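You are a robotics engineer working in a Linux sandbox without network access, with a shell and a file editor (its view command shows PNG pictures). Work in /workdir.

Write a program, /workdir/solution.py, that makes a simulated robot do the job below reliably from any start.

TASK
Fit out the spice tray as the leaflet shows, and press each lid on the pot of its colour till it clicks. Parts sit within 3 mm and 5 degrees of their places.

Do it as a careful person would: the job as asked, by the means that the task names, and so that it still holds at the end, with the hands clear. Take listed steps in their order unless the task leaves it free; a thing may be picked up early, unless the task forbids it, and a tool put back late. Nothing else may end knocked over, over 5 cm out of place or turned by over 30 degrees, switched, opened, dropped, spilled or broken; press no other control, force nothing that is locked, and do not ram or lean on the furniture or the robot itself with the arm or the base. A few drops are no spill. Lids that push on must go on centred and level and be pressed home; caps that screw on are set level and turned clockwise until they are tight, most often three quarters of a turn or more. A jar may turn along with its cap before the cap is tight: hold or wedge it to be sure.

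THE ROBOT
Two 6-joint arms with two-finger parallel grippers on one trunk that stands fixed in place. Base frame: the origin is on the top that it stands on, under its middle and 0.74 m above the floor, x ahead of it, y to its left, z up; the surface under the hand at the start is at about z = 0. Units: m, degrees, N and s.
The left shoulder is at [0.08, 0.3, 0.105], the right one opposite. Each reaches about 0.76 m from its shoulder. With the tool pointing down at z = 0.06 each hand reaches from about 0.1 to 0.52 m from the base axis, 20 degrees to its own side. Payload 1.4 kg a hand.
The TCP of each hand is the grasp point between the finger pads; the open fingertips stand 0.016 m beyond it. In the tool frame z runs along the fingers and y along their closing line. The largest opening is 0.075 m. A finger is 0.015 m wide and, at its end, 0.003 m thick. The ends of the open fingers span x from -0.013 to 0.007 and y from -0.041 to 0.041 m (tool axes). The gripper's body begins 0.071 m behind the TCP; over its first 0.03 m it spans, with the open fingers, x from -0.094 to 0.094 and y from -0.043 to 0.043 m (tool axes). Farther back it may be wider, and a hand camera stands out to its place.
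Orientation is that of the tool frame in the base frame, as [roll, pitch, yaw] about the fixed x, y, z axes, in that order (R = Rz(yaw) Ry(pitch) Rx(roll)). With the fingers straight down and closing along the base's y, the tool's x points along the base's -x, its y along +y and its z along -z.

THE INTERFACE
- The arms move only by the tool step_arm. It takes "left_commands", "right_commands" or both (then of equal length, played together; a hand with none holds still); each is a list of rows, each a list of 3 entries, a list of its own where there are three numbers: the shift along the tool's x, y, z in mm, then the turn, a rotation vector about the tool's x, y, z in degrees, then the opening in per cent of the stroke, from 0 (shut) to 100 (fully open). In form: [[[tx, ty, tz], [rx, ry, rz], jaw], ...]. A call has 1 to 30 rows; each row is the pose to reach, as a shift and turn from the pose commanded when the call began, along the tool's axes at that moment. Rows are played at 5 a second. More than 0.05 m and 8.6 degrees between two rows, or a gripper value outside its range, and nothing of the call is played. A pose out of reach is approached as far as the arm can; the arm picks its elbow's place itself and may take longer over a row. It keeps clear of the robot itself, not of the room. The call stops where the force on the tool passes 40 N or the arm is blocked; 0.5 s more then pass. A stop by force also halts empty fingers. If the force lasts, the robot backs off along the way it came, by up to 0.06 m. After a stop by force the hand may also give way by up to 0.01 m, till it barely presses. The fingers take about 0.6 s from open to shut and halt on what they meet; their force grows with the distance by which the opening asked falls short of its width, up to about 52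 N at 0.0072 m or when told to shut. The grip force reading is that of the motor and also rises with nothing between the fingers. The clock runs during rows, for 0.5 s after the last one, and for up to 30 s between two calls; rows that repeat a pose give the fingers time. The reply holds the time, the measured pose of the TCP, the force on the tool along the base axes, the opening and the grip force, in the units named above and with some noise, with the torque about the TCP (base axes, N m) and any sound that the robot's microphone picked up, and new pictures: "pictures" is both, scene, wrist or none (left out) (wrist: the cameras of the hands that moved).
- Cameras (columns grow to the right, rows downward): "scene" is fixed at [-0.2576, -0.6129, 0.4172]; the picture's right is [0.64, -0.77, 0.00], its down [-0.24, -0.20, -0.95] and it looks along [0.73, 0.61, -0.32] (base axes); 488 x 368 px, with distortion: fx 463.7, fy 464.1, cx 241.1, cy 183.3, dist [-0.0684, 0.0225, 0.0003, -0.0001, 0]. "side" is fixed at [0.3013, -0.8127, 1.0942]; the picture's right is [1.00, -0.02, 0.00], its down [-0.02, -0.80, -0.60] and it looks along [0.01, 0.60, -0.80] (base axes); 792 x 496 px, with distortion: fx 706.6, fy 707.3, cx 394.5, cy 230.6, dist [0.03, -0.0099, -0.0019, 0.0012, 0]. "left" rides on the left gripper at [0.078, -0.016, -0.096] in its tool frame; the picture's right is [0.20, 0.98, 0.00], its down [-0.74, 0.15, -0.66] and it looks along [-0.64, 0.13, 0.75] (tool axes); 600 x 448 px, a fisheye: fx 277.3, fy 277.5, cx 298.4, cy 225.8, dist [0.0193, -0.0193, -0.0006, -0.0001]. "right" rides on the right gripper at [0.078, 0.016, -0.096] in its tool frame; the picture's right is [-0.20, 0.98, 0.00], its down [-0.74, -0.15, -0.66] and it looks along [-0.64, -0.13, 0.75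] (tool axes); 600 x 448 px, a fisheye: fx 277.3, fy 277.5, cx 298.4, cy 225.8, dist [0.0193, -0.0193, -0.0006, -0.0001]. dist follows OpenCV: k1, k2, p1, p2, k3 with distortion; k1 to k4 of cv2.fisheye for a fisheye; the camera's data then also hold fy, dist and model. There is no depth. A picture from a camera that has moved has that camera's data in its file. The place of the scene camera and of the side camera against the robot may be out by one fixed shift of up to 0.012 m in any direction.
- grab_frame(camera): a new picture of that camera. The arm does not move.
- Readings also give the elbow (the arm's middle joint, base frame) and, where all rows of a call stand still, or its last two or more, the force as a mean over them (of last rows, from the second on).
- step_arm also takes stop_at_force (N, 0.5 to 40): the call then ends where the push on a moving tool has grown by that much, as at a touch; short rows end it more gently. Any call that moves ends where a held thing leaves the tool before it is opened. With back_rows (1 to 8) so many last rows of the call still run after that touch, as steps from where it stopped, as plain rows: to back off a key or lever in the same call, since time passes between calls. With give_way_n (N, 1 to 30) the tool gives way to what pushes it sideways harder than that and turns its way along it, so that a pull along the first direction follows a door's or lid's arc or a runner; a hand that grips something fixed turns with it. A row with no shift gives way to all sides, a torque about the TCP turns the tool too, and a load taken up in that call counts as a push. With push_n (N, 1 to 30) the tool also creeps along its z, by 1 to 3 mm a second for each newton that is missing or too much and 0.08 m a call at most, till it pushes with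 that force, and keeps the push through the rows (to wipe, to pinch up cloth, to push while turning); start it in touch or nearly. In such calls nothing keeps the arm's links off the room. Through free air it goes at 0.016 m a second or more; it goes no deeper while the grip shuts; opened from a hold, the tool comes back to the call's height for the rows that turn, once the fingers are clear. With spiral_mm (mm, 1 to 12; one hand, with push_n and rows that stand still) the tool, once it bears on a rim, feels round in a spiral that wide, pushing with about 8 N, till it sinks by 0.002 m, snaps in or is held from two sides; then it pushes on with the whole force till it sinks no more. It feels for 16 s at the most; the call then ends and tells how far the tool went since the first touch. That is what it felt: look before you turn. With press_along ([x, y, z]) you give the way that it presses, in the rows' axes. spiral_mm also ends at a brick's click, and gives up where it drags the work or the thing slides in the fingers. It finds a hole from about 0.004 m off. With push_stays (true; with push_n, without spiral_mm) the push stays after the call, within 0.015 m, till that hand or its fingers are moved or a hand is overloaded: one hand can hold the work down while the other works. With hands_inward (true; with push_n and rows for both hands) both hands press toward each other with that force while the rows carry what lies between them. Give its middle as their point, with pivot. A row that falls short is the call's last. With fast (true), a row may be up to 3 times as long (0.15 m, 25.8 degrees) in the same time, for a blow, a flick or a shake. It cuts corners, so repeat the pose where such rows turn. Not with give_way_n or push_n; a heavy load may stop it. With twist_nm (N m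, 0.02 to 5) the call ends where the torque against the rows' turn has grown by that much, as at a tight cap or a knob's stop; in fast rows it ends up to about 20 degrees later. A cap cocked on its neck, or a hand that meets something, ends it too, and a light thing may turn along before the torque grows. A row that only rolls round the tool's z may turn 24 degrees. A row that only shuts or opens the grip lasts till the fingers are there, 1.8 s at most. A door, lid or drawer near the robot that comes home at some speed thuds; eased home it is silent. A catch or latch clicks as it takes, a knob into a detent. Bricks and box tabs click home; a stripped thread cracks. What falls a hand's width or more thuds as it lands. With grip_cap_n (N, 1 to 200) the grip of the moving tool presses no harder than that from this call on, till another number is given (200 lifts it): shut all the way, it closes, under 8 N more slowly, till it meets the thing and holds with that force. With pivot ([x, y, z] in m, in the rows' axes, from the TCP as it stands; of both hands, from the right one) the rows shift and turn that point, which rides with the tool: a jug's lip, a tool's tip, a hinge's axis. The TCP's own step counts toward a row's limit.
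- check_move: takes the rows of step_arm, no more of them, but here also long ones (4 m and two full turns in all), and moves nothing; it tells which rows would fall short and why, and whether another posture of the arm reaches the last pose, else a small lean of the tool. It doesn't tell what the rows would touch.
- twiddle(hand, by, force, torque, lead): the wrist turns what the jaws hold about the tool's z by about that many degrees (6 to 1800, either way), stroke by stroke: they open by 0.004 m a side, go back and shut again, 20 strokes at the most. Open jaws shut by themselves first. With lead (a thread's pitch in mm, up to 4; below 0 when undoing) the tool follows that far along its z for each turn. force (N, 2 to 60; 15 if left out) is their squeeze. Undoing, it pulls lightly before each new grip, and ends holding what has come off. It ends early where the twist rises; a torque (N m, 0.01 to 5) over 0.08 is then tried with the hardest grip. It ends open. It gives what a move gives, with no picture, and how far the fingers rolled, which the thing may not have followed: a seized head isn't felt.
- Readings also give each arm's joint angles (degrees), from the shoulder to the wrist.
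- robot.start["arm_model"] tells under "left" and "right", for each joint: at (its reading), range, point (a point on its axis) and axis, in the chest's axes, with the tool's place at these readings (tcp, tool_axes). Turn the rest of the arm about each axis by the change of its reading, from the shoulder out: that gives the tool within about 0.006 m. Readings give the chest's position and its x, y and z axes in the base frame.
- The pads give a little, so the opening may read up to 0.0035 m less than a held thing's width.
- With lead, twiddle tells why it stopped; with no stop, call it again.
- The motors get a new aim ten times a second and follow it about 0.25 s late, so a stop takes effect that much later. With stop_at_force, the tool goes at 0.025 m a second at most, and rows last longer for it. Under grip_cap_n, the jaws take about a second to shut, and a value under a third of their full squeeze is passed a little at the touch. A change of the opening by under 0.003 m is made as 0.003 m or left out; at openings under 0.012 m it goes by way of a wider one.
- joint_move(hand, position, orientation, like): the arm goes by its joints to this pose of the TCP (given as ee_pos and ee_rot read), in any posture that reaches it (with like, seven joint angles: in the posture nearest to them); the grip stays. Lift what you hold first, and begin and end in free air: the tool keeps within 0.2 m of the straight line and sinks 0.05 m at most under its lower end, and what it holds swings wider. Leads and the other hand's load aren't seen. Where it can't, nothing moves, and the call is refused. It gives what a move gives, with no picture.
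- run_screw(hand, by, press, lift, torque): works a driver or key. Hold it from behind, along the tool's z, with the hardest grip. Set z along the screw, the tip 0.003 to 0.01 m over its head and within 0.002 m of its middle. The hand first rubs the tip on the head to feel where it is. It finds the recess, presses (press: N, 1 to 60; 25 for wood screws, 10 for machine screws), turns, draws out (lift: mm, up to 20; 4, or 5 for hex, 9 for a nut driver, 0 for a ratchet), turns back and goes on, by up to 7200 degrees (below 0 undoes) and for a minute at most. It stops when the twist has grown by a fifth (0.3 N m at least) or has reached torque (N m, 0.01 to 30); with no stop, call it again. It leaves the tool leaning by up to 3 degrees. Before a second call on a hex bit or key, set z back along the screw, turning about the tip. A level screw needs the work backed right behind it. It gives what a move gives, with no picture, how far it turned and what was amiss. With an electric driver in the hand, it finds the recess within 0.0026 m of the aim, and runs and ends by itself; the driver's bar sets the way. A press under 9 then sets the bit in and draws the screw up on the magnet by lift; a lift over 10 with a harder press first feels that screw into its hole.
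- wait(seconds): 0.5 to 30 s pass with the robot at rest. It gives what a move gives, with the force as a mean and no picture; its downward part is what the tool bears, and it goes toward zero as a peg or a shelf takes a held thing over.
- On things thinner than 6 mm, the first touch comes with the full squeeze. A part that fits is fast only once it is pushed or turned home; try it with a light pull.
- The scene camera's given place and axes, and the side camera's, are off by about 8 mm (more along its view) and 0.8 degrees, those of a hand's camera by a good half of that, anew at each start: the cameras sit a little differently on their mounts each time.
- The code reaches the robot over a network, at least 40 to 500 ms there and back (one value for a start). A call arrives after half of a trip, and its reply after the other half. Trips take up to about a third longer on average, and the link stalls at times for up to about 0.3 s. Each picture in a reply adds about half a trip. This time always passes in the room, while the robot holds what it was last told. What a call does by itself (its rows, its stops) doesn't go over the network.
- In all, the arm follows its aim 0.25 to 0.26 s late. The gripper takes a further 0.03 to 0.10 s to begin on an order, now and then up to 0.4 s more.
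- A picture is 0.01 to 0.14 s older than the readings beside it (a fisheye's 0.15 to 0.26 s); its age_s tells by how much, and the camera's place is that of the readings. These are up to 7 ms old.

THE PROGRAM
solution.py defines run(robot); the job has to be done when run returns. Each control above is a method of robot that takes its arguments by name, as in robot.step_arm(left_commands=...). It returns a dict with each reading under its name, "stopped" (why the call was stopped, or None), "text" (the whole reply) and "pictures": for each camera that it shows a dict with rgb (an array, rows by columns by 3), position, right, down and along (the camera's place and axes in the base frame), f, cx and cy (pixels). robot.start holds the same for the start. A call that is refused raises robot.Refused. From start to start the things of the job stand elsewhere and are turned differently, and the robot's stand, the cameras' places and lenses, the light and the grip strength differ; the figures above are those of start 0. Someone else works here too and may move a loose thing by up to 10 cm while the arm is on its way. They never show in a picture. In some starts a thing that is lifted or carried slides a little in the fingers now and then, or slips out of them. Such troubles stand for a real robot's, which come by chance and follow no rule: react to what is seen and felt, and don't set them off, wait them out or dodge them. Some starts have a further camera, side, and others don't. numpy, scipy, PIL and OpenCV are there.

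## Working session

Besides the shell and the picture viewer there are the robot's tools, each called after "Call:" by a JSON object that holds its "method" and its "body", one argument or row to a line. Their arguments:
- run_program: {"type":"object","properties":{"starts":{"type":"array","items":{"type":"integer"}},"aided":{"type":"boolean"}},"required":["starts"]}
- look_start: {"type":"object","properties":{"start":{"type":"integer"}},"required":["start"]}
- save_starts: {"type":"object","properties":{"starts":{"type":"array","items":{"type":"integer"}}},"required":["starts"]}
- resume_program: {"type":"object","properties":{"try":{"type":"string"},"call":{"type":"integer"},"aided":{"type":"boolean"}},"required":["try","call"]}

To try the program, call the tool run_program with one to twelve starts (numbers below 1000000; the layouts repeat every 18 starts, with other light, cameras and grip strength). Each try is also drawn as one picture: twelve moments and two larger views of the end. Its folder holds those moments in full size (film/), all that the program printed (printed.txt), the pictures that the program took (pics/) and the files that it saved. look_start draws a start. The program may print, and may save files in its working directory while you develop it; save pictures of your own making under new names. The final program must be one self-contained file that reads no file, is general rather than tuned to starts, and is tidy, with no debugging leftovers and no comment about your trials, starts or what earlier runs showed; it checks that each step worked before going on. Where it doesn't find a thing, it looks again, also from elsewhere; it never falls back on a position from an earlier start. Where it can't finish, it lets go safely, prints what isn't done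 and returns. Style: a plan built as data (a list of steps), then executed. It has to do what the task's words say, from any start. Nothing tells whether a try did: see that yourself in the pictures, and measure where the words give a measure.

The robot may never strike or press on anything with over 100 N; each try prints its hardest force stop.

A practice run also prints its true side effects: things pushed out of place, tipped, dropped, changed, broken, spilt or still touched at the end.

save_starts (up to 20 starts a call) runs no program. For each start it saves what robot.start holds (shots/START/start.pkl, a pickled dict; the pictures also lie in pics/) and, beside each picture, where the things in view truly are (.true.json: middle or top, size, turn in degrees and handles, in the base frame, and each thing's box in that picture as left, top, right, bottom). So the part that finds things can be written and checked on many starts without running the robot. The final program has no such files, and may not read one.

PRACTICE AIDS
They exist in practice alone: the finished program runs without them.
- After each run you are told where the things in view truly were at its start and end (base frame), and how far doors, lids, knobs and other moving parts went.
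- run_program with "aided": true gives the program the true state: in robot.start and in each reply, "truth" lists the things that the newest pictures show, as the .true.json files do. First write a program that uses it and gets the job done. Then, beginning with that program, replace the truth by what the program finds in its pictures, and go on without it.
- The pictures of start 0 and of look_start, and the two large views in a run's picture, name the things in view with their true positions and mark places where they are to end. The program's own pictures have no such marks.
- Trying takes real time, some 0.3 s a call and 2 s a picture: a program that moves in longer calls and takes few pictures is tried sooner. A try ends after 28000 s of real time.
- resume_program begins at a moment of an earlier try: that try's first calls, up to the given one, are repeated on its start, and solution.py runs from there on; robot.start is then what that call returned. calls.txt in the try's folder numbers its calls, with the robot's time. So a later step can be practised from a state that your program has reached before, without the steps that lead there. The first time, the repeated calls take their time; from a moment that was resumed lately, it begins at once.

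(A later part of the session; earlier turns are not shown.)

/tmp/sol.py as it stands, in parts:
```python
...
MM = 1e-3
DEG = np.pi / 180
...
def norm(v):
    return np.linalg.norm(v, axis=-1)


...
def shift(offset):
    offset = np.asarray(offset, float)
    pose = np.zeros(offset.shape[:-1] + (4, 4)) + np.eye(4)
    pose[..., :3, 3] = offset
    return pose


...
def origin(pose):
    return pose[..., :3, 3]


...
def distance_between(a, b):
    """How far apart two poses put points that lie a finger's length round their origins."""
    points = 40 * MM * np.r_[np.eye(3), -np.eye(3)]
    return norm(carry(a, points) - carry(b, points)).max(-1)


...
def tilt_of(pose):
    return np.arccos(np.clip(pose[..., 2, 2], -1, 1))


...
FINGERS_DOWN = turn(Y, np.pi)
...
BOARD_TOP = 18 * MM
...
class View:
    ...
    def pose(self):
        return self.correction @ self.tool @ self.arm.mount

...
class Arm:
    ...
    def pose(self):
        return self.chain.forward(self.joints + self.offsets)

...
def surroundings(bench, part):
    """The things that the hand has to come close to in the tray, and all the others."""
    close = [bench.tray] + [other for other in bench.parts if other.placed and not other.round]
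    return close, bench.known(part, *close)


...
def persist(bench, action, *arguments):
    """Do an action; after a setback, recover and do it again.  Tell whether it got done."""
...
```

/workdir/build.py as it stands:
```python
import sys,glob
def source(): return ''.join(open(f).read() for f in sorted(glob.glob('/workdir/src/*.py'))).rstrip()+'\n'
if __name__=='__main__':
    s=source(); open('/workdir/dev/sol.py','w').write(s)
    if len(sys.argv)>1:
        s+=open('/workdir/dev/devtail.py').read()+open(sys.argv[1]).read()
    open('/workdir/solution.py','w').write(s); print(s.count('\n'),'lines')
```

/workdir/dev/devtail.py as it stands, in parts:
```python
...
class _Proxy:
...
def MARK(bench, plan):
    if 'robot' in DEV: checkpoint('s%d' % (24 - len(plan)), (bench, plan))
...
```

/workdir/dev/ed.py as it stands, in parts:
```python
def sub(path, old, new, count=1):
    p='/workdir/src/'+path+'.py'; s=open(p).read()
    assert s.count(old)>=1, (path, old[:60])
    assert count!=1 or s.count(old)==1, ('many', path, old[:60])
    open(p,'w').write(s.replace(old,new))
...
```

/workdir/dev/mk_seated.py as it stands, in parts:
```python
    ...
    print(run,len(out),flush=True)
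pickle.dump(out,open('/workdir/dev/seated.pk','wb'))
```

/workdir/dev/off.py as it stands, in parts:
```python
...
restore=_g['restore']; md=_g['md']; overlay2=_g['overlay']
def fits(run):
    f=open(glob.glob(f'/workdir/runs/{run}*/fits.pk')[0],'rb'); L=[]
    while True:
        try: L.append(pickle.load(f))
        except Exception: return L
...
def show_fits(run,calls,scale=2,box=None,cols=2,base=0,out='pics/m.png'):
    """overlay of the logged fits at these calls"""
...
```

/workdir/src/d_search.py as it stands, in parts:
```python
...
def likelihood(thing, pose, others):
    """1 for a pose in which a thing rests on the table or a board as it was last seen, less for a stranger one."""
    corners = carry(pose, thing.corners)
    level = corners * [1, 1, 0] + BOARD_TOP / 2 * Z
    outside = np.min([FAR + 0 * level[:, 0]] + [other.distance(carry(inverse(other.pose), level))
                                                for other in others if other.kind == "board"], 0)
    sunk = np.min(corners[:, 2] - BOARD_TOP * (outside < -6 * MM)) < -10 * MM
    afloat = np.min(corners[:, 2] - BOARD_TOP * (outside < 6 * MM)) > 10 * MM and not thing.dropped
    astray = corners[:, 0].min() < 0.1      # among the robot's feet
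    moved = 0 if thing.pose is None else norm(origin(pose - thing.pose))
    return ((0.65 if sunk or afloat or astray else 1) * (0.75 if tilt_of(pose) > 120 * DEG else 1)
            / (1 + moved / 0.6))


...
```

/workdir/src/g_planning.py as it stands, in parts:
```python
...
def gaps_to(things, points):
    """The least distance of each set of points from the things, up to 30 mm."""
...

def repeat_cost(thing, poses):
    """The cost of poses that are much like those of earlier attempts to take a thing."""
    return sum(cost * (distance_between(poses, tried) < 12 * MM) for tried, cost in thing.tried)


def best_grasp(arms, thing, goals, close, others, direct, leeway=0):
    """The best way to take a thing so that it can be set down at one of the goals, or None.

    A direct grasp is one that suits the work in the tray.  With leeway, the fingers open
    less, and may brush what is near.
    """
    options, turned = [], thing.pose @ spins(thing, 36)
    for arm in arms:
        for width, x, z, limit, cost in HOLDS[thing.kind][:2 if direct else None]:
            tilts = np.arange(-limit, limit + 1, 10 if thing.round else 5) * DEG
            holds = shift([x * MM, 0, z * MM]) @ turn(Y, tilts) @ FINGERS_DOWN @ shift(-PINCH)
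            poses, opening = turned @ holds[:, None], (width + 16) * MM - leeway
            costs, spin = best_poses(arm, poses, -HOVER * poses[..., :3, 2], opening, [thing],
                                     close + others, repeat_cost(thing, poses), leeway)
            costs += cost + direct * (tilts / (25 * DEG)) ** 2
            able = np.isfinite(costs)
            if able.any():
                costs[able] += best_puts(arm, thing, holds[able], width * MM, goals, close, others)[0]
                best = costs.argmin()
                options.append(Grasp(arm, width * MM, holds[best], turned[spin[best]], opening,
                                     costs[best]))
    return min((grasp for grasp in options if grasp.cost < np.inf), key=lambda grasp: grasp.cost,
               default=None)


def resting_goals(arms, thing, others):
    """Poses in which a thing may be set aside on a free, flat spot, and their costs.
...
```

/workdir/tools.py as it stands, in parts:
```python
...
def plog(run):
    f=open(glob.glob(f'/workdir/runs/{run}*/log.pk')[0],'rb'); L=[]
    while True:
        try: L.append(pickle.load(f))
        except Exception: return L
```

View /workdir/pics/m.png

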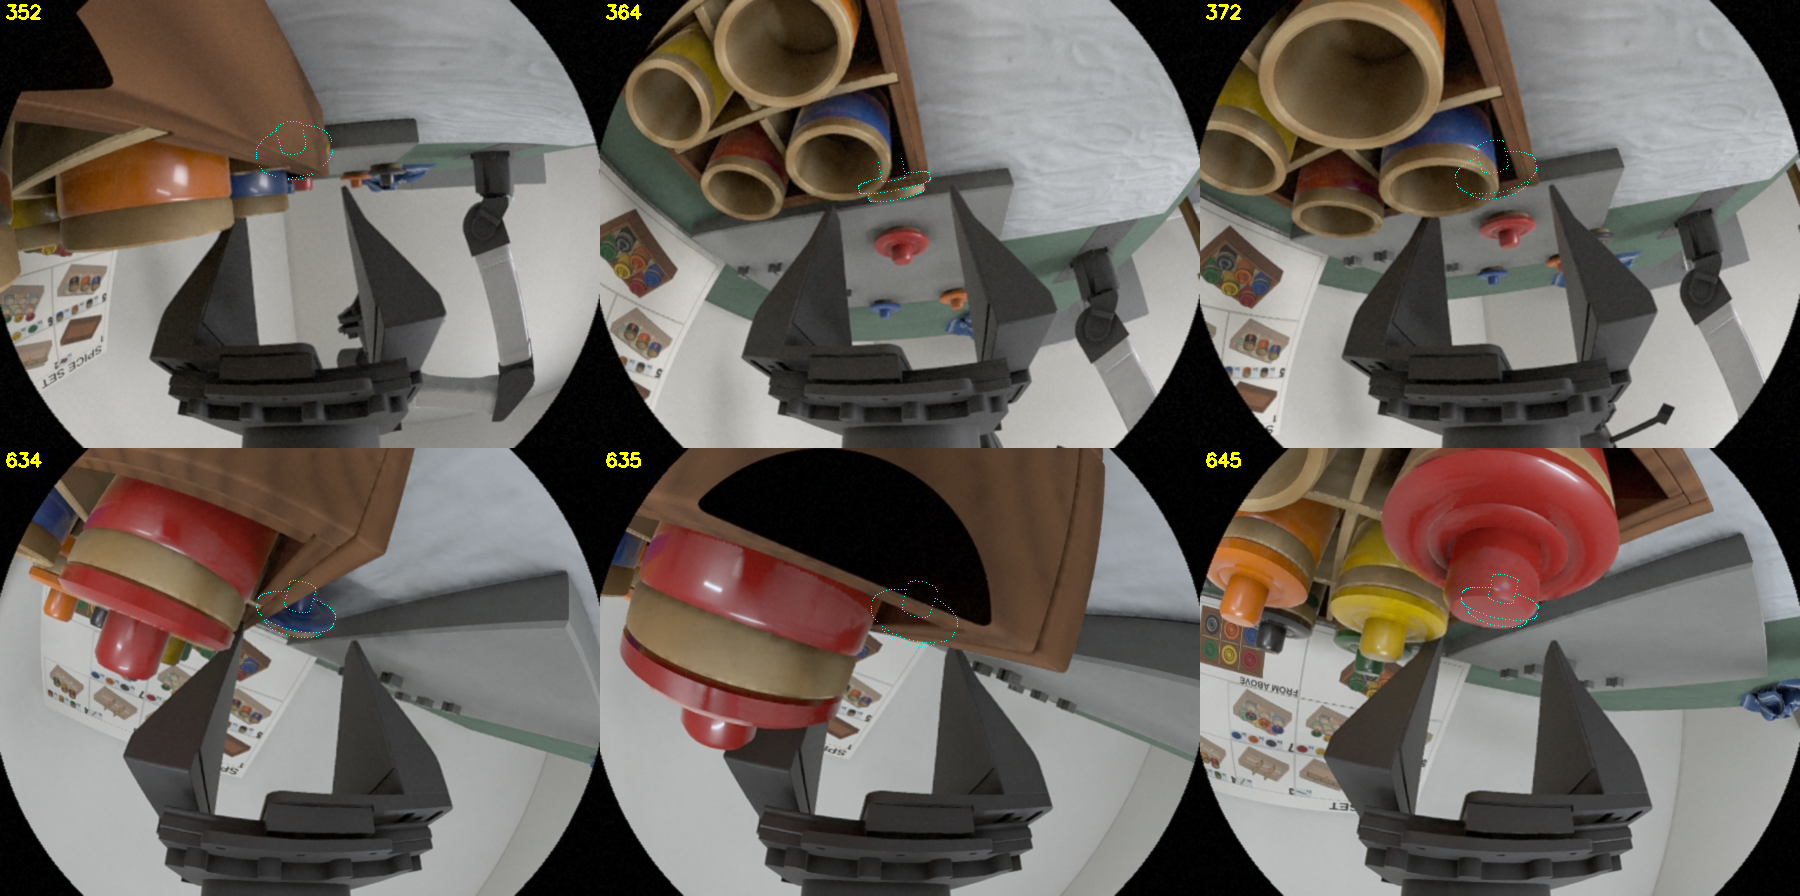

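```bash
cd /workdir; cp -r src src_bak9; cat > /tmp/e.py <<'E'
import sys; sys.path.insert(0,'/workdir/dev')
from ed import *
sub('src/g_planning.py','''def repeat_cost(thing, poses):
    """The cost of poses that are much like those of earlier attempts to take a thing."""
    return sum(cost * (distance_between(poses, tried) < 12 * MM) for tried, cost in thing.tried)
''','''def doubt_cost(arm, thing, poses, others):
    """The cost of poses from which a thing is hidden, or from which it was tried in vain."""
    sights = origin(poses @ arm.mount)[..., None, :] - thing.centre
    unseen = gaps_to(others, thing.centre + sights * np.linspace(0.15, 0.9, 12)[:, None]) < 3 * MM
    return sum((cost * (distance_between(poses, tried) < 12 * MM) for tried, cost in thing.tried), 40 * unseen)
''')
sub('src/g_planning.py','''close + others, repeat_cost(thing, poses), leeway)''','''close + others, doubt_cost(arm, thing, poses, close + others), leeway)''')
sub('src/d_search.py','''    afloat = np.min(corners[:, 2] - BOARD_TOP * (outside < 6 * MM)) > 10 * MM and not thing.dropped
    astray = corners[:, 0].min() < 0.1      # among the robot's feet
    moved = 0 if thing.pose is None else norm(origin(pose - thing.pose))
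    return ((0.65 if sunk or afloat or astray else 1) * (0.75 if tilt_of(pose) > 120 * DEG else 1)
            / (1 + moved / 0.6))
''','''    afloat = np.min(corners[:, 2] - BOARD_TOP * (outside < 6 * MM)) > 10 * MM and not thing.dropped
    upset = tilt_of(pose) > 120 * DEG and not thing.dropped
    astray = corners[:, 0].min() < 0.1      # among the robot's feet
    moved = 0 if thing.pose is None else norm(origin(pose - thing.pose))
    return (0.65 if sunk or afloat or astray else 1) * (0.75 if upset else 1) / (1 + moved / 0.6)
''')
E
head -5 dev/ed.py; python /tmp/e.py; cat dev/x_chaos.py; cat src/e_arm.py; ls runs/036_start90 runs/036_start99 runs/036_start102 | grep ck_s1
```

```text
def sub(path, old, new, count=1):
    p='/workdir/src/'+path+'.py'; s=open(p).read()
    assert s.count(old)>=1, (path, old[:60])
    assert count!=1 or s.count(old)==1, ('many', path, old[:60])
    open(p,'w').write(s.replace(old,new))

_rng = np.random.default_rng(); _follow = Arm.follow; _seen = set(); KINDS = ('pot', 'lid'); SHARE = 0.45
def _drop(self, route, opening=None, look=False, gain=1.0, pace=1.0):
    part = self.load
    if part and part.kind in KINDS and id(part) not in _seen and not part.placed and len(route) > 10:
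        _seen.add(id(part))
        if _rng.random() < SHARE:
            k = min(int(len(route) * _rng.uniform(0.2, 1.15)), len(route))
            _follow(self, route[:k], opening, False, gain, pace)
            LOG('DROP', part.name, k, origin(self.pose @ self.grip) / MM); print('DROP', part.name, k)
            self.squeeze(self.span + 10 * MM); self.squeeze(0)
            raise Setback('test drop')
    return _follow(self, route, opening, look, gain, pace)
Arm.follow = _drop
def _go(robot):
    global TRIES
    TRIES = 4
    plan = make_plan(); bench = Bench(robot, list(dict.fromkeys(step.part for step in plan)))
    if persist(bench, Bench.survey):
        MARK(bench, plan); bad = set()
        while len(plan) > 6:
            st = plan[0]
            if st.base not in bad and not persist(bench, st.skill, st):
                bad.add(st.part); print('GAVE UP', st.part.name); LOG('GAVEUP', st.part.name); persist(bench, withdraw)
                if not st.part.round: break
            plan.pop(0); MARK(bench, plan)
    persist(bench, withdraw)
def run(robot): _go(_Proxy(robot))
# ---------------------------------------------------------------- the hand

STROKE = 75 * MM
GREY_PATCH = np.s_[425:445, 270:330]

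# The outline of each finger of the left hand as its camera sees it, in mm: from the outer
# root over the tip to the inner root, with y counted outward from the pad.
FINGER_OUTLINES = np.array([
    [(7.35, 24.07, -60.41), (7.6, 23.94, -55.18), (7.66, 7.04, -14.6), (5.21, 2.93, 16.05),
     (4.83, 0.05, 16.0), (-10.44, -0.22, 10.68), (-55.9, 2.58, -42.1)],
    [(4.32, 24.41, -66.62), (8.08, 20.67, -50.45), (8.15, 5.38, -14.4), (5.17, 2.95, 16.02),
     (4.71, 0.08, 15.94), (-7.07, -0.3, 14.74), (-48.18, 1.82, -32.06)]]) * MM


def at_fingers(points, width):
    """Points of one finger, or of each, put on both fingers of an opened hand."""
    return (points + Y * width / 2) * np.array([[[1, -1, 1]], [[1, 1, 1]]])


def hand_screens(side, width, held):
    """Groups of points in the tool's frame that span what the hand hides from its camera."""
    front = np.array([(7, 0, -60), (8, 25, -60), (8, 24, -54), (8, 7, -15), (7, 0, -15)]) * MM
    tip = np.array([(8, 0, -15), (8, 7, -15), (5, 3, 16), (5, 0, 16), (8, 0, -15)]) * MM
    flare = np.array([(5, 0, 16), (-7, 0, 16), (-56, 0, -40), (-90, 0, -50), (-90, 38, -50),
                      (7, 0, -60), (7, 0, -15)]) * MM
    body = np.array([(8, -56, -58), (8, 56, -58), (8, 56, -130), (8, -56, -130), (8, -56, -58),
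                     (-95, -62, -55), (-95, 62, -55)]) * MM
    parts = (front, tip) if held else (front, tip, flare)
    return [along(body)] + [points for part in parts for points in at_fingers(along(part), width)]


def hand_points(side, width):
    """Points on the outside of the hand, in the tool's frame."""
    ridges = [[(5, 0, 16), (7, 0, -15), (7, 0, -58)], [(5, 3, 16), (8, 7, -15), (8, 24, -55)],
              [(5, 0, 16), (-6, 0, 16), (-20, 0, -2), (-40, 0, -21), (-90, 0, -45)],
              [(5, 3, 16), (-6, 3, 16), (-20, 8, -2), (-40, 18, -21), (-90, 40, -45)]]
    fingers = np.concatenate([along(np.array(ridge) * MM, 4) for ridge in ridges])
    body = np.stack(grid((-95, -44, 8), np.linspace(-62, 62, 5), (-60,)), -1)
    camera = np.array([(x, y + (16 if side == "right" else -16), z) for y in (-16, 0, 16)
                       for x, z in ((66, -100), (87, -88), (103, -110))])
    wrist = np.concatenate([36 * Tube.circle(1, 1) + (-44, 0, z) for z in (-120, -190)])
    return np.concatenate([*at_fingers(np.unique(fingers, axis=0), width),
                           body * MM, camera * MM, wrist * MM])


# ---------------------------------------------------------------- the arms

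TOUCH = 3.0             # N: the least force that is not mere friction in the joints
ROW_SHIFT = 35 * MM
ROW_TURN = 7.5 * DEG
STIFFNESS = np.array([75, 75, 75, 10, 10, 10])      # of the joints, in N m a radian


def paced(route, pace):
    """Evenly spaced poses along a route, one for each row of a move."""
    steps = np.array([to_step(step) for step in inverse(route[:-1]) @ route[1:]])
    rows = np.r_[0, np.cumsum(np.maximum(norm(steps[:, :3]) / ROW_SHIFT, norm(steps[:, 3:]) / ROW_TURN))] / pace
    marks = np.linspace(0, rows[-1], int(rows[-1]) + 2)[1:]
    return [blend(route[int(i)], route[min(int(i) + 1, len(steps))], i % 1)
            for i in np.interp(marks, rows, np.arange(len(route)))]


class Arm:
    """One arm.  Its poses are true ones: readings corrected by the offsets of its joints."""

    def __init__(self, robot, side):
        self.robot, self.side, self.reply = robot, side, robot.start
        self.chain = Chain(robot.start, side)
        self.outward = np.sign(self.chain.base[1])
        self.offsets = np.zeros(6)
        self.opening = STROKE
        self.aim, self.fell_short = self.read_pose, False
        self.load, self.grip, self.span = None, None, 0.0     # a held part, its pose and its width
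        picture = robot.start["pictures"][side]
        axes = np.array([picture[name] for name in ("right", "down", "along")]).T
        self.mount = inverse(self.read_pose) @ frame(axes, picture["position"])
        grey = picture["rgb"][GREY_PATCH].mean((0, 1))
        self.balance = 80 / np.median(picture["rgb"][:200, 100:500].max(2)) * grey.mean() / grey

    def read(self, name):
        return np.array(self.reply[f"{self.side}_{name}"])

    @property
    def read_pose(self):
        axes = Rotation.from_euler("xyz", self.read("ee_rot"), degrees=True).as_matrix()
        return frame(axes, self.read("ee_pos"))

    @property
    def joints(self):
        return self.chain.solve(self.read_pose)

    @property
    def pose(self):
        return self.chain.forward(self.joints + self.offsets)

    @property
    def target(self):
        """The pose to which the tool is drawn."""
        return self.chain.forward(self.chain.solve(self.aim) + self.offsets)

    @property
    def width(self):
        return float(self.read("gripper_width"))

    @property
    def bearing(self):
        """The force with which the hand bears down on something."""
        return self.read("contact_force")[2]

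    def holds(self):
        """Whether the fingers stand as far apart as the held part is wide."""
        return self.width > 1.5 * MM and -4 * MM < self.width - self.span < 2.5 * MM

    def margin(self, poses):
        """How far the joints are from their ends at these poses; below 0 out of reach."""
        return self.chain.margin(self.chain.solve(poses) - self.offsets)

    def stance(self, bearing, radius, height, lean, roll=0):
        """A pose round the arm's base, pointing down and outward; angles in degrees."""
        return (shift(self.chain.base) @ turn(Z, self.outward * bearing * DEG)
                @ shift([radius, 0, height]) @ turn(Y, -lean * DEG)
                @ turn(Z, self.outward * roll * DEG) @ FINGERS_DOWN)

    def gazes(self, spot, leans, roll, distance):
        """For each lean, the pose from which the camera looks at a spot over the fingers."""
        bearing = heading(spot - self.chain.base) * self.outward / DEG
        poses = np.array([self.stance(bearing, 0, 0, lean, roll) for lean in leans])
        sight = origin(poses @ self.mount @ shift(distance * unit(np.array([0, -0.33, 1]))))
        return shift(spot - sight) @ poses

    def loaded(self, pose, force, point):
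        """The pose to draw the tool to, so that it stays at a pose and pushes at a point."""
        joints = self.chain.solve(pose)
        nudges = self.chain.forward(joints + 1e-4 * np.eye(6)) @ inverse(self.chain.forward(joints))
        levers = (carry(nudges, point[None])[:, 0] - point) / 1e-4
        limits = self.chain.range.T + self.offsets + [[DEG], [-DEG]]
        return self.chain.forward(np.clip(joints + levers @ force / STIFFNESS, *limits))

    def commands(self, poses, gain):
        """The rows that lead the tool through the poses, and the aim that they end with.

        The gain is the share of the present miss that is made up for.  It is 0 while the hand
        bears on something: the soft arm then presses as a spring that is drawn to the poses.
        """
        aims = self.chain.forward(self.chain.solve(np.array(poses)) - self.offsets)
        jaw = float(np.clip(100 * self.opening / STROKE, 0, 100))
        steps = [to_step(pose) for pose in inverse(blend(self.aim, self.read_pose, gain)) @ aims]
        rows = [[(step[:3] / MM).tolist(), (step[3:] / DEG).tolist(), jaw] for step in steps]
        return {f"{self.side}_commands": rows}, aims[-1]

    def can_reach(self, pose):
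        """Whether the robot can hold the tool at a pose and keep clear of itself."""
        return "no clear posture" not in self.robot.check_move(**self.commands([pose], 0)[0])["text"]

    def play(self, poses, opening=None, gain=1.0, **options):
        """Make one call that leads the tool through the poses."""
        if opening is not None:
            self.opening = opening
        commands, aim = self.commands(poses, gain)
        self.reply = self.robot.step_arm(**commands, **options)
        self.fell_short = "out of reach" in self.reply["text"] and distance_between(aim, self.read_pose) > 7 * MM
        self.aim = self.read_pose if self.reply["stopped"] or self.fell_short else aim

    def follow(self, route, opening=None, look=False, gain=1.0, pace=1.0):
        """Follow a close-set row of poses; with look, return the view from the last."""
        poses = paced(route, pace)
        for _ in range(5):
            if len(poses) > 28:
                self.play(poses[:26], opening, gain)
                self.expect_free_way()
                poses, gain = paced(np.array([self.target, *poses[26:]]), pace), 0
        options = {"pictures": "wrist"} if look else {}
        self.play(poses + poses[-1:] * (2 if look else 1), opening, gain, **options)
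        self.expect_free_way()
        return View(self, self.reply["pictures"][self.side]) if look else None

    def expect_free_way(self):
        if self.reply["stopped"]:
            raise Setback(f"the {self.side} arm was stopped: {self.reply['stopped']}")

    def go(self, *poses, opening=None, look=False, gain=1.0, pace=1.0):
        """Move straight from pose to pose."""
        route = np.array([blend(self.target, self.pose, gain), *poses])
        return self.follow(route, opening, look, gain, pace)

    def look(self):
        return self.go(self.target, look=True, gain=0)

    def glance(self):
        """The view from an arm at rest, with no move that would disturb the other."""
        return View(self, self.robot.grab_frame(camera=self.side)["pictures"][self.side])

    def settle(self, pose, tolerance, point, gain=1.0):
        """Move to a pose, and nudge on against friction till a point of the tool is near its place."""
        self.go(pose, gain=gain, pace=0.3)
        for _ in range(7):
            miss = norm(origin((self.pose - pose) @ shift(point)) * [1, 1, 0.5])
            if miss < tolerance or self.fell_short or self.bearing > TOUCH:
                break
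            self.play([pose], gain=0.6)
            self.expect_free_way()

    def ease(self):
        """Take back the push of a hand that bears on something."""
        self.go(self.pose, gain=0, pace=0.5)
        for _ in range(3):
            if self.bearing > TOUCH:
                self.go(self.loaded(self.target, (self.bearing - 1) * Z, origin(self.pose)), gain=0, pace=0.5)
                self.aim = self.read_pose

    def squeeze(self, opening):
        self.play([self.target] * 2, opening, gain=0)

    def outline(self, poses, width):
        """Points on the hand and on the motor of the wrist, for each pose of the tool."""
        rim = rotate(turn(self.chain.axes[4], np.arange(6) * np.pi / 3), 34 * MM * self.chain.axes[1])
        motor = self.chain.wrist + 105 * MM * self.chain.axes[4] + rim
        return np.concatenate([carry(poses, hand_points(self.side, width)),
                               carry(self.chain.link(self.chain.solve(poses), 4), motor)], -2)



ck_s10_281.pk
ck_s11_302.pk
ck_s12_352.pk
ck_s13_404.pk
ck_s14_456.pk
ck_s15_503.pk
ck_s16_536.pk
ck_s17_586.pk
ck_s18_657.pk
ck_s1_52.pk
ck_s10_195.pk
ck_s11_247.pk
ck_s12_264.pk
ck_s13_314.pk
ck_s14_373.pk
ck_s15_453.pk
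ck_s16_475.pk
ck_s17_514.pk
ck_s18_566.pk
ck_s1_54.pk
ck_s10_192.pk
ck_s11_209.pk
ck_s12_226.pk
ck_s13_267.pk
ck_s14_295.pk
ck_s15_436.pk
ck_s16_487.pk
ck_s17_527.pk
ck_s18_569.pk
ck_s1_49.pkTraceback (most recent call last):
  File "/tmp/e.py", line 3, in <module>
    sub('src/g_planning.py','''def repeat_cost(thing, poses):
    ~~~^^^^^^^^^^^^^^^^^^^^^^^^^^^^^^^^^^^^^^^^^^^^^^^^^^^^^^
        """The cost of poses that are much like those of earlier attempts to take a thing."""
        ^^^^^^^^^^^^^^^^^^^^^^^^^^^^^^^^^^^^^^^^^^^^^^^^^^^^^^^^^^^^^^^^^^^^^^^^^^^^^^^^^^^^^
    ...<5 lines>...
        return sum((cost * (distance_between(poses, tried) < 12 * MM) for tried, cost in thing.tried), 40 * unseen)
        ^^^^^^^^^^^^^^^^^^^^^^^^^^^^^^^^^^^^^^^^^^^^^^^^^^^^^^^^^^^^^^^^^^^^^^^^^^^^^^^^^^^^^^^^^^^^^^^^^^^^^^^^^^^
    ''')
    ^^^^
  File "/workdir/dev/ed.py", line 2, in sub
    p='/workdir/src/'+path+'.py'; s=open(p).read()
                                    ~~~~^^^
FileNotFoundError: [Errno 2] No such file or directory: '/workdir/src/src/g_planning.py.py'
```

```bash
cd /workdir; sed -i "s#'src/g_planning.py'#'g_planning'#; s#'src/d_search.py'#'d_search'#" /tmp/e.py; python /tmp/e.py; cat > dev/x_a.py <<'E'
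CASES = {727: ('036_start90', 13, 325, (319, 42, 80)), 692: ('036_start99', 14, 305, (332, 108, 85)), 1322: ('036_start102', 17, 596, (277, 3, 85))}
def run(robot):
    name, k, n, at = CASES[min(CASES, key=lambda t: abs(t - robot.start['clock']))]
    robot = _Proxy(robot); bench, plan = restore(name, 's%d' % k); robot.n = n
    for a in bench.arms:
        a.reply = robot.start; a.aim = a.read_pose; a.opening = 0
    lid = plan[0].part; lid.dropped = True; lid.merit = 0; lid.pose = shift(np.array(at) * MM)
    MARK(bench, plan)
    print(lid.name, persist(bench, plan[0].skill, plan[0]))
    persist(bench, withdraw)
E
python build.py dev/x_a.py; cat > /tmp/a.py <<'E'
import sys; sys.path.insert(0,"/workdir/dev")
from off import *
import time
for run,k,call in (('036_start90',13,364),('036_start102',17,634)):
    bench,plan=restore(run,'s%d'%k); lid=plan[0].part
    lid.pose=[f for f in fits(run) if f[0]==call][0][7]; lid.dropped=True
    close,others=surroundings(bench,lid)
    for lee in (0,8*MM):
        t=time.time(); g=best_grasp(bench.arms,lid,resting_goals(bench.arms,lid,close+others),[],close+others,False,lee)
        print(run,lee,g and (g.arm.side,g.cost,g.width,tilt_of(g.pose@g.hold@FINGERS_DOWN)/DEG),time.time()-t)
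E
python /tmp/a.py
```

```text
2205 lines
036_start90 0 None 0.2951691150665283
036_start90 0.008 ('left', np.float64(29.451148632772522), 0.044, np.float64(33.68425622293232)) 0.4384005069732666
036_start102 0 None 0.2896900177001953
036_start102 0.008 ('left', np.float64(28.723310167880825), 0.044, np.float64(48.120780985816886)) 0.41590309143066406
```

Call:
{"method": "resume_program", "body": {
  "try": "036_start90",
  "call": 325
}}

```text
start 90: the program ran to its end; ended at 987 s after 96 calls; force stops 1, the hardest at 40 N; side effects: none; picture: runs/037_start90/film.png
truly, at the start (base frame, m): spice tray middle [0.348, -0.04, 0.018], turned -90.0 degrees; long divider middle [0.446, 0.205, 0.032], turned -90.0 degrees; short divider middle [0.403, 0.205, 0.032], turned -90.0 degrees; short divider middle [0.489, 0.205, 0.032], turned -90.0 degrees; red spice pot middle [0.332, -0.187, 0.039], turned 176.0 degrees; yellow spice pot middle [0.489, -0.358, 0.039], turned 177.0 degrees; green spice pot middle [0.235, -0.241, 0.021], turned 114.0 degrees; blue spice pot middle [0.347, -0.399, 0.039], turned 8.0 degrees; orange spice pot middle [0.3, -0.338, 0.039], turned 162.0 degrees; black spice pot middle [0.373, -0.248, 0.039], turned -83.0 degrees; red pot lid middle [0.348, 0.091, 0.03], turned 81.0 degrees; yellow pot lid middle [0.231, 0.095, 0.03], turned 169.0 degrees; green pot lid middle [0.465, 0.056, 0.012], turned -142.0 degrees; blue pot lid middle [0.369, 0.311, 0.03], turned -132.0 degrees; orange pot lid middle [0.27, 0.297, 0.03], turned -104.0 degrees; black pot lid middle [0.236, 0.217, 0.03], turned 63.0 degrees
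truly, at the end (base frame, m): spice tray middle [0.348, -0.04, 0.018], turned -90.0 degrees; long divider middle [0.348, -0.041, 0.022], turned -90.0 degrees; short divider middle [0.348, -0.068, 0.022], turned 0.0 degrees; short divider middle [0.348, -0.012, 0.022], turned 0.0 degrees; red spice pot middle [0.375, 0.018, 0.029], turned -157.0 degrees; yellow spice pot middle [0.376, -0.04, 0.029], turned -114.0 degrees; green spice pot middle [0.375, -0.096, 0.029], turned 138.0 degrees; blue spice pot middle [0.316, 0.012, 0.029], turned 40.0 degrees; orange spice pot middle [0.321, -0.04, 0.029], turned -179.0 degrees; black spice pot middle [0.321, -0.098, 0.029], turned 54.0 degrees; red pot lid middle [0.314, 0.131, 0.03], turned 68.0 degrees; yellow pot lid middle [0.308, 0.065, 0.014], turned -118.0 degrees; green pot lid middle [0.375, -0.096, 0.056], turned -135.0 degrees; blue pot lid middle [0.369, 0.311, 0.03], turned -132.0 degrees; orange pot lid middle [0.27, 0.297, 0.03], turned -104.0 degrees; black pot lid middle [0.236, 0.217, 0.03], turned 63.0 degrees
setback: the hand does not get to the yellow lid
setback: the yellow lid is not where it was
setback: the right arm was stopped: stopped in row 3 (right hand): the force on the tool passed its limit at 40 N (the readings are from after the stop); the commanded pose is now the measured one
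setback: the yellow lid is not where it was
setback: the yellow lid is not where it was
setback: the yellow lid is not where it was
setback: the hand does not get to the yellow lid
setback: the yellow lid is not where it was
setback: the yellow lid is not where it was
yellow lid False
```

Call:
{"method": "resume_program", "body": {
  "try": "036_start99",
  "call": 305
}}

```text
start 99: the program ran to its end; ended at 959 s after 112 calls; force stops 0; side effects: none; picture: runs/038_start99/film.png
truly, at the start (base frame, m): spice tray middle [0.373, 0.044, 0.018], turned -176.0 degrees; long divider middle [0.446, 0.305, 0.032], turned -90.0 degrees; short divider middle [0.403, 0.305, 0.032], turned -90.0 degrees; short divider middle [0.489, 0.305, 0.032], turned -90.0 degrees; red spice pot middle [0.302, -0.199, 0.039], turned -168.0 degrees; yellow spice pot middle [0.504, -0.278, 0.021], turned -10.0 degrees; green spice pot middle [0.231, -0.076, 0.021], turned 4.0 degrees; blue spice pot middle [0.31, -0.289, 0.039], turned -162.0 degrees; orange spice pot middle [0.295, -0.093, 0.039], turned -3.0 degrees; black spice pot middle [0.433, -0.207, 0.039], turned -145.0 degrees; red pot lid middle [0.341, 0.16, 0.012], turned -4.0 degrees; yellow pot lid middle [0.412, 0.165, 0.016], turned 86.0 degrees; green pot lid middle [0.349, 0.245, 0.03], turned 44.0 degrees; blue pot lid middle [0.382, 0.405, 0.03], turned -117.0 degrees; orange pot lid middle [0.284, 0.412, 0.03], turned 89.0 degrees; black pot lid middle [0.217, 0.231, 0.022], turned -106.0 degrees
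truly, at the end (base frame, m): spice tray middle [0.373, 0.043, 0.018], turned -176.0 degrees; long divider middle [0.373, 0.043, 0.022], turned -176.0 degrees; short divider middle [0.401, 0.045, 0.022], turned 94.0 degrees; short divider middle [0.345, 0.041, 0.022], turned 94.0 degrees; red spice pot middle [0.314, 0.067, 0.029], turned -157.0 degrees; yellow spice pot middle [0.371, 0.071, 0.029], turned 25.0 degrees; green spice pot middle [0.427, 0.075, 0.029], turned -12.0 degrees; blue spice pot middle [0.318, 0.012, 0.029], turned -33.0 degrees; orange spice pot middle [0.376, 0.015, 0.029], turned 22.0 degrees; black spice pot middle [0.429, 0.017, 0.029], turned -104.0 degrees; red pot lid middle [0.314, 0.067, 0.056], turned 32.0 degrees; yellow pot lid middle [0.371, 0.071, 0.056], turned 42.0 degrees; green pot lid middle [0.427, 0.075, 0.056], turned 4.0 degrees; blue pot lid middle [0.384, 0.414, 0.03], turned -118.0 degrees; orange pot lid middle [0.286, 0.423, 0.03], turned 88.0 degrees; black pot lid middle [0.212, 0.239, 0.02], turned -104.0 degrees
setback: the fingers missed the red lid
red lid True
```

Call:
{"method": "resume_program", "body": {
  "try": "036_start102",
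  "call": 596
}}

```text
start 102: the program ran to its end; ended at 2479 s after 332 calls; force stops 1, the hardest at 40 N; side effects: none; picture: runs/039_start102/film.png
truly, at the start (base frame, m): spice tray middle [0.273, -0.036, 0.018], turned -1.0 degrees; long divider middle [0.396, 0.205, 0.032], turned -90.0 degrees; short divider middle [0.353, 0.205, 0.032], turned -90.0 degrees; short divider middle [0.439, 0.205, 0.032], turned -90.0 degrees; red spice pot middle [0.409, -0.348, 0.039], turned -88.0 degrees; yellow spice pot middle [0.442, -0.194, 0.021], turned 95.0 degrees; green spice pot middle [0.322, -0.176, 0.039], turned 157.0 degrees; blue spice pot middle [0.252, -0.403, 0.039], turned 72.0 degrees; orange spice pot middle [0.182, -0.233, 0.021], turned -57.0 degrees; black spice pot middle [0.396, -0.289, 0.039], turned -84.0 degrees; red pot lid middle [0.283, 0.09, 0.03], turned -94.0 degrees; yellow pot lid middle [0.167, 0.141, 0.022], turned 35.0 degrees; green pot lid middle [0.288, 0.205, 0.03], turned -90.0 degrees; blue pot lid middle [0.293, 0.337, 0.021], turned -72.0 degrees; orange pot lid middle [0.369, 0.338, 0.02], turned 128.0 degrees; black pot lid middle [0.212, 0.205, 0.03], turned -90.0 degrees
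truly, at the end (base frame, m): spice tray middle [0.273, -0.037, 0.018], turned -1.0 degrees; long divider middle [0.274, -0.037, 0.022], turned -1.0 degrees; short divider middle [0.301, -0.037, 0.022], turned -91.0 degrees; short divider middle [0.245, -0.037, 0.022], turned -91.0 degrees; red spice pot middle [0.218, -0.007, 0.029], turned -160.0 degrees; yellow spice pot middle [0.274, -0.009, 0.029], turned 125.0 degrees; green spice pot middle [0.329, -0.01, 0.029], turned -135.0 degrees; blue spice pot middle [0.216, -0.064, 0.029], turned -151.0 degrees; orange spice pot middle [0.272, -0.065, 0.029], turned -90.0 degrees; black spice pot middle [0.328, -0.066, 0.029], turned -25.0 degrees; red pot lid middle [0.218, -0.007, 0.056], turned -25.0 degrees; yellow pot lid middle [0.274, -0.009, 0.056], turned 166.0 degrees; green pot lid middle [0.329, -0.01, 0.056], turned -132.0 degrees; blue pot lid middle [0.303, 0.049, 0.013], turned -166.0 degrees; orange pot lid middle [0.272, -0.065, 0.056], turned 35.0 degrees; black pot lid middle [0.328, -0.066, 0.056], turned -139.0 degrees
setback: the blue lid is not in sight
setback: the blue lid is not in sight
setback: the blue lid is not in sight
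setback: the blue lid is not in sight
setback: the blue lid is not in sight
setback: the blue lid is not in sight
setback: the blue lid is not in sight
setback: the left arm was stopped: stopped in row 3 (left hand): the force on the tool passed its limit at 40 N (the readings are from after the stop); the commanded pose is now the measured one
setback: the hand does not get to the blue lid
blue lid False
```

```bash
cd /workdir; cut -c1-170 runs/037_start90/dev.txt | head -50; echo; grep -v 'stock' runs/039_start102/dev.txt | cut -c1-170| head -60
```

```text
[325 t727] checkpoint s13
[329 t741] find yellow lid [317.  62.  18.] tilt 133 [0.4]
[329 t741] plan yellow lid None
[331 t0] detour yellow lid ('left', np.float64(30.7), 0.044, 0.052)
[332 t748] confirm yellow lid l moved [-0.8 -1.1 -0.8 -0.  -1.6  1.1] z 24.9 tilt 132.6 [0.61 0.38]
[333 t752] confirm yellow lid l moved [ 0.8 -0.3 -1.3  0.  -1.2  0.8] z 23.6 tilt 132.6 [0.63 0.36]
[334 t755] SETBACK the hand does not get to the yellow lid
[339 t763] plan yellow lid None
[342 t0] detour yellow lid ('right', np.float64(63.8), 0.044, 0.052)
[343 t775] confirm yellow lid r moved [-3.3  1.6  1.1 -2.2 -0.6  0.3] z 24.4 tilt 130.4 [0.23 0.  ]
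[343 t775] SETBACK the yellow lid is not where it was
[351 t796] find yellow lid [319.  64.  16.] tilt 143 [0.42]
[351 t796] plan yellow lid None
[354 t0] detour yellow lid ('right', np.float64(71.4), 0.044, 0.052)
[355 t811] confirm yellow lid r moved [ 1.7  1.1  0.9 -3.8  0.3 -0.3] z 24.9 tilt 139.3 [0.7  0.02]
[356 t813] SETBACK the right arm was stopped: stopped in row 3 (right hand): the force on the tool passed its limit at 40 N (the readings are from after the stop); the co
[360 t819] plan yellow lid None
[362 t0] detour yellow lid ('right', np.float64(69.8), 0.044, 0.052)
[363 t824] confirm yellow lid r moved [ 0.  0. -0. -0. -0. -0.] z 24.9 tilt 139.3 [0. 0.]
[363 t824] SETBACK the yellow lid is not where it was
[371 t846] find yellow lid [321.  63.  14.] tilt 138 [0.41]
[371 t846] plan yellow lid None
[374 t0] detour yellow lid ('right', np.float64(70.0), 0.044, 0.052)
[375 t860] confirm yellow lid r moved [ 0.  0.  0. -0. -0. -0.] z 22.7 tilt 138.3 [0. 0.]
[375 t860] SETBACK the yellow lid is not where it was
[383 t881] find yellow lid [319.  63.  14.] tilt 135 [0.41]
[383 t881] plan yellow lid None
[386 t0] detour yellow lid ('right', np.float64(77.3), 0.044, 0.052)
[387 t895] confirm yellow lid r moved [ 0. -0.  0.  0. -0.  0.] z 22.2 tilt 135.1 [0. 0.]
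[387 t895] SETBACK the yellow lid is not where it was
[395 t916] find yellow lid [317.  64.  18.] tilt 136 [0.42]
[395 t916] plan yellow lid None
[398 t0] detour yellow lid ('right', np.float64(68.9), 0.044, 0.052)
[399 t931] confirm yellow lid r moved [ 0.1 -4.7  0.8  1.2 -1.8  1.1] z 27.4 tilt 137.3 [0.67 0.04]
[400 t933] confirm yellow lid r moved [-0.1 -1.7  0.3  0.6 -0.6  0.4] z 27.8 tilt 137.9 [0.62 0.03]
[401 t935] SETBACK the hand does not get to the yellow lid
[405 t941] plan yellow lid None
[407 t0] detour yellow lid ('right', np.float64(68.4), 0.044, 0.052)
[408 t946] confirm yellow lid r moved [ 0. -0.  0.  0.  0. -0.] z 27.8 tilt 137.9 [0. 0.]
[408 t946] SETBACK the yellow lid is not where it was
[416 t967] find yellow lid [319.  63.  15.] tilt 136 [0.43]
[416 t967] plan yellow lid None
[419 t0] detour yellow lid ('right', np.float64(77.7), 0.044, 0.052)
[420 t981] confirm yellow lid r moved [ 0.  0. -0. -0.  0. -0.] z 23.5 tilt 136.1 [0. 0.]
[420 t981] SETBACK the yellow lid is not where it was

[596 t1322] checkpoint s17
[599 t1335] find blue lid [290.  50.  25.] tilt 134 [0.16]
[612 t1383] find blue lid [146. 480.  43.] tilt 41 [0.05]
[624 t1427] find blue lid [137. 226.  64.] tilt 28 [0.25]
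[634 t1462] SETBACK the blue lid is not in sight
[642 t1484] find blue lid [152. 479.  44.] tilt 37 [0.09]
[654 t1528] find blue lid [142. 273.  62.] tilt 54 [0.22]
[668 t1579] find blue lid [152. 477.  45.] tilt 37 [0.09]
[677 t1606] SETBACK the blue lid is not in sight
[684 t1630] find blue lid [137. 236.  63.] tilt 39 [0.27]
[698 t1683] find blue lid [152. 476.  45.] tilt 40 [0.1]
[711 t1732] find blue lid [142. 501.  73.] tilt 44 [0.05]
[720 t1762] SETBACK the blue lid is not in sight
[727 t1783] find blue lid [137. 232.  65.] tilt 40 [0.29]
[741 t1834] find blue lid [152. 479.  44.] tilt 36 [0.09]
[754 t1882] find blue lid [121. 477.  68.] tilt 46 [0.04]
[763 t1912] SETBACK the blue lid is not in sight
[770 t1932] find blue lid [136. 237.  64.] tilt 23 [0.27]
[784 t1984] find blue lid [152. 476.  45.] tilt 40 [0.1]
[797 t2030] find blue lid [139. 500.  67.] tilt 48 [0.04]
[806 t2059] SETBACK the blue lid is not in sight
[813 t2080] find blue lid [127. 271.  62.] tilt 56 [0.23]
[827 t2131] find blue lid [153. 477.  44.] tilt 41 [0.09]
[840 t2176] find blue lid [136. 495.  72.] tilt 60 [0.05]
[849 t2206] SETBACK the blue lid is not in sight
[856 t2230] find blue lid [134. 220.  68.] tilt 60 [0.24]
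[870 t2284] find blue lid [127. 449.  70.] tilt 57 [0.05]
[882 t2328] find blue lid [207. -70.  32.] tilt 136 [0.23]
[892 t2364] SETBACK the blue lid is not in sight
[900 t2387] find blue lid [140. 452.  70.] tilt 49 [0.07]
[913 t2440] find blue lid [302.  51.  14.] tilt 138 [0.51]
[913 t2440] plan blue lid None
[915 t0] detour blue lid ('left', np.float64(29.3), 0.044, 0.052)
[916 t2449] confirm blue lid l moved [ 2.8 -0.4 -1.5  0.  -0.6  0.1] z 20.8 tilt 138.0 [0.76 0.47]
[917 t2451] SETBACK the left arm was stopped: stopped in row 3 (left hand): the force on the tool passed its limit at 40 N (the readings are from after the stop); the com
[921 t2456] plan blue lid None
[924 t0] detour blue lid ('right', np.float64(32.1), 0.044, 0.052)
[925 t2467] confirm blue lid r moved [ 1.  -3.3  3.8  2.2 -2.7 -0.5] z 25.0 tilt 141.4 [0.6  0.41]
[926 t2470] confirm blue lid r moved [ 3.8  0.5 -1.5 -7.4  1.  -0.5] z 22.9 tilt 137.2 [0.48 0.3 ]
[927 t2474] SETBACK the hand does not get to the blue lid
```

```bash
cd /workdir; cat > /tmp/a.py <<'E'
import sys; sys.path.insert(0,"/workdir/dev")
from off import *
ims=[]
for run,calls,base in (('037_start90',[332,333,355],325),('039_start102',[916,925,926],596)):
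    show_fits(run,calls,scale=1,cols=3,base=base,out='pics/m_%s.png'%run)
    ims.append(cv2.imread('pics/m_%s.png'%run))
cv2.imwrite('pics/m.png',np.vstack(ims))
L=plog('037_start90')
for n in (333,334,356,401):
    r=L[n-325][2]; print(n,[(k,np.round(v,3).tolist()) for k,v in r.items() if 'contact' in k or 'ee_' in k])
E
python /tmp/a.py; grep 'stock' runs/039_start102/dev.txt | cut -c1-170| head -12
```

```text
333 [('left_ee_pos', [0.301, 0.067, 0.055]), ('left_ee_rot', [156.3, -27.1, 80.9]), ('left_contact_force', [-1.2, 0.2, 2.4]), ('right_ee_pos', [0.254, -0.388, 0.197]), ('right_ee_rot', [179.0, 18.2, 154.4]), ('right_contact_force', [0.5, 0.9, 0.4])]
334 [('left_ee_pos', [0.31, 0.07, 0.049]), ('left_ee_rot', [153.9, -26.6, 83.3]), ('left_contact_force', [-3.7, 0.5, 9.8]), ('right_ee_pos', [0.254, -0.388, 0.197]), ('right_ee_rot', [179.0, 18.2, 154.4]), ('right_contact_force', [0.2, 0.5, -0.2])]
356 [('left_ee_pos', [0.252, 0.388, 0.198]), ('left_ee_rot', [179.4, 18.3, -154.8]), ('left_contact_force', [0.4, -1.5, -1.1]), ('right_ee_pos', [0.305, 0.047, 0.044]), ('right_ee_rot', [-161.1, 42.2, -90.2]), ('right_contact_force', [0.0, 0.6, 0.1])]
401 [('left_ee_pos', [0.254, 0.388, 0.199]), ('left_ee_rot', [179.7, 18.4, -154.6]), ('left_contact_force', [0.0, 1.0, -1.0]), ('right_ee_pos', [0.305, 0.056, 0.033]), ('right_ee_rot', [-153.0, 39.7, -93.4]), ('right_contact_force', [-3.4, -3.1, 4.2])]
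[608 t1364] stock blue lid [164. 470.  58.] tilt 58 [0.38]
[621 t1412] stock blue lid [195. -76.  38.] tilt 120 [0.15]
[634 t1462] stock blue lid [162. 463.  67.] tilt 32 [0.3]
[651 t1510] stock blue lid [207. -68.  33.] tilt 162 [0.16]
[664 t1562] stock blue lid [161. 460.  68.] tilt 40 [0.31]
[677 t1606] stock blue lid [198. -77.  36.] tilt 119 [0.2]
[694 t1666] stock blue lid [163. 459.  71.] tilt 61 [0.27]
[707 t1710] stock blue lid [194. 515.  73.] tilt 62 [0.2]
[720 t1762] stock blue lid [195. -76.  40.] tilt 120 [0.14]
[737 t1818] stock blue lid [161. 459.  69.] tilt 45 [0.36]
[750 t1861] stock blue lid [205. 554.  48.] tilt 46 [0.17]
[763 t1912] stock blue lid [197. -78.  40.] tilt 119 [0.13]
```

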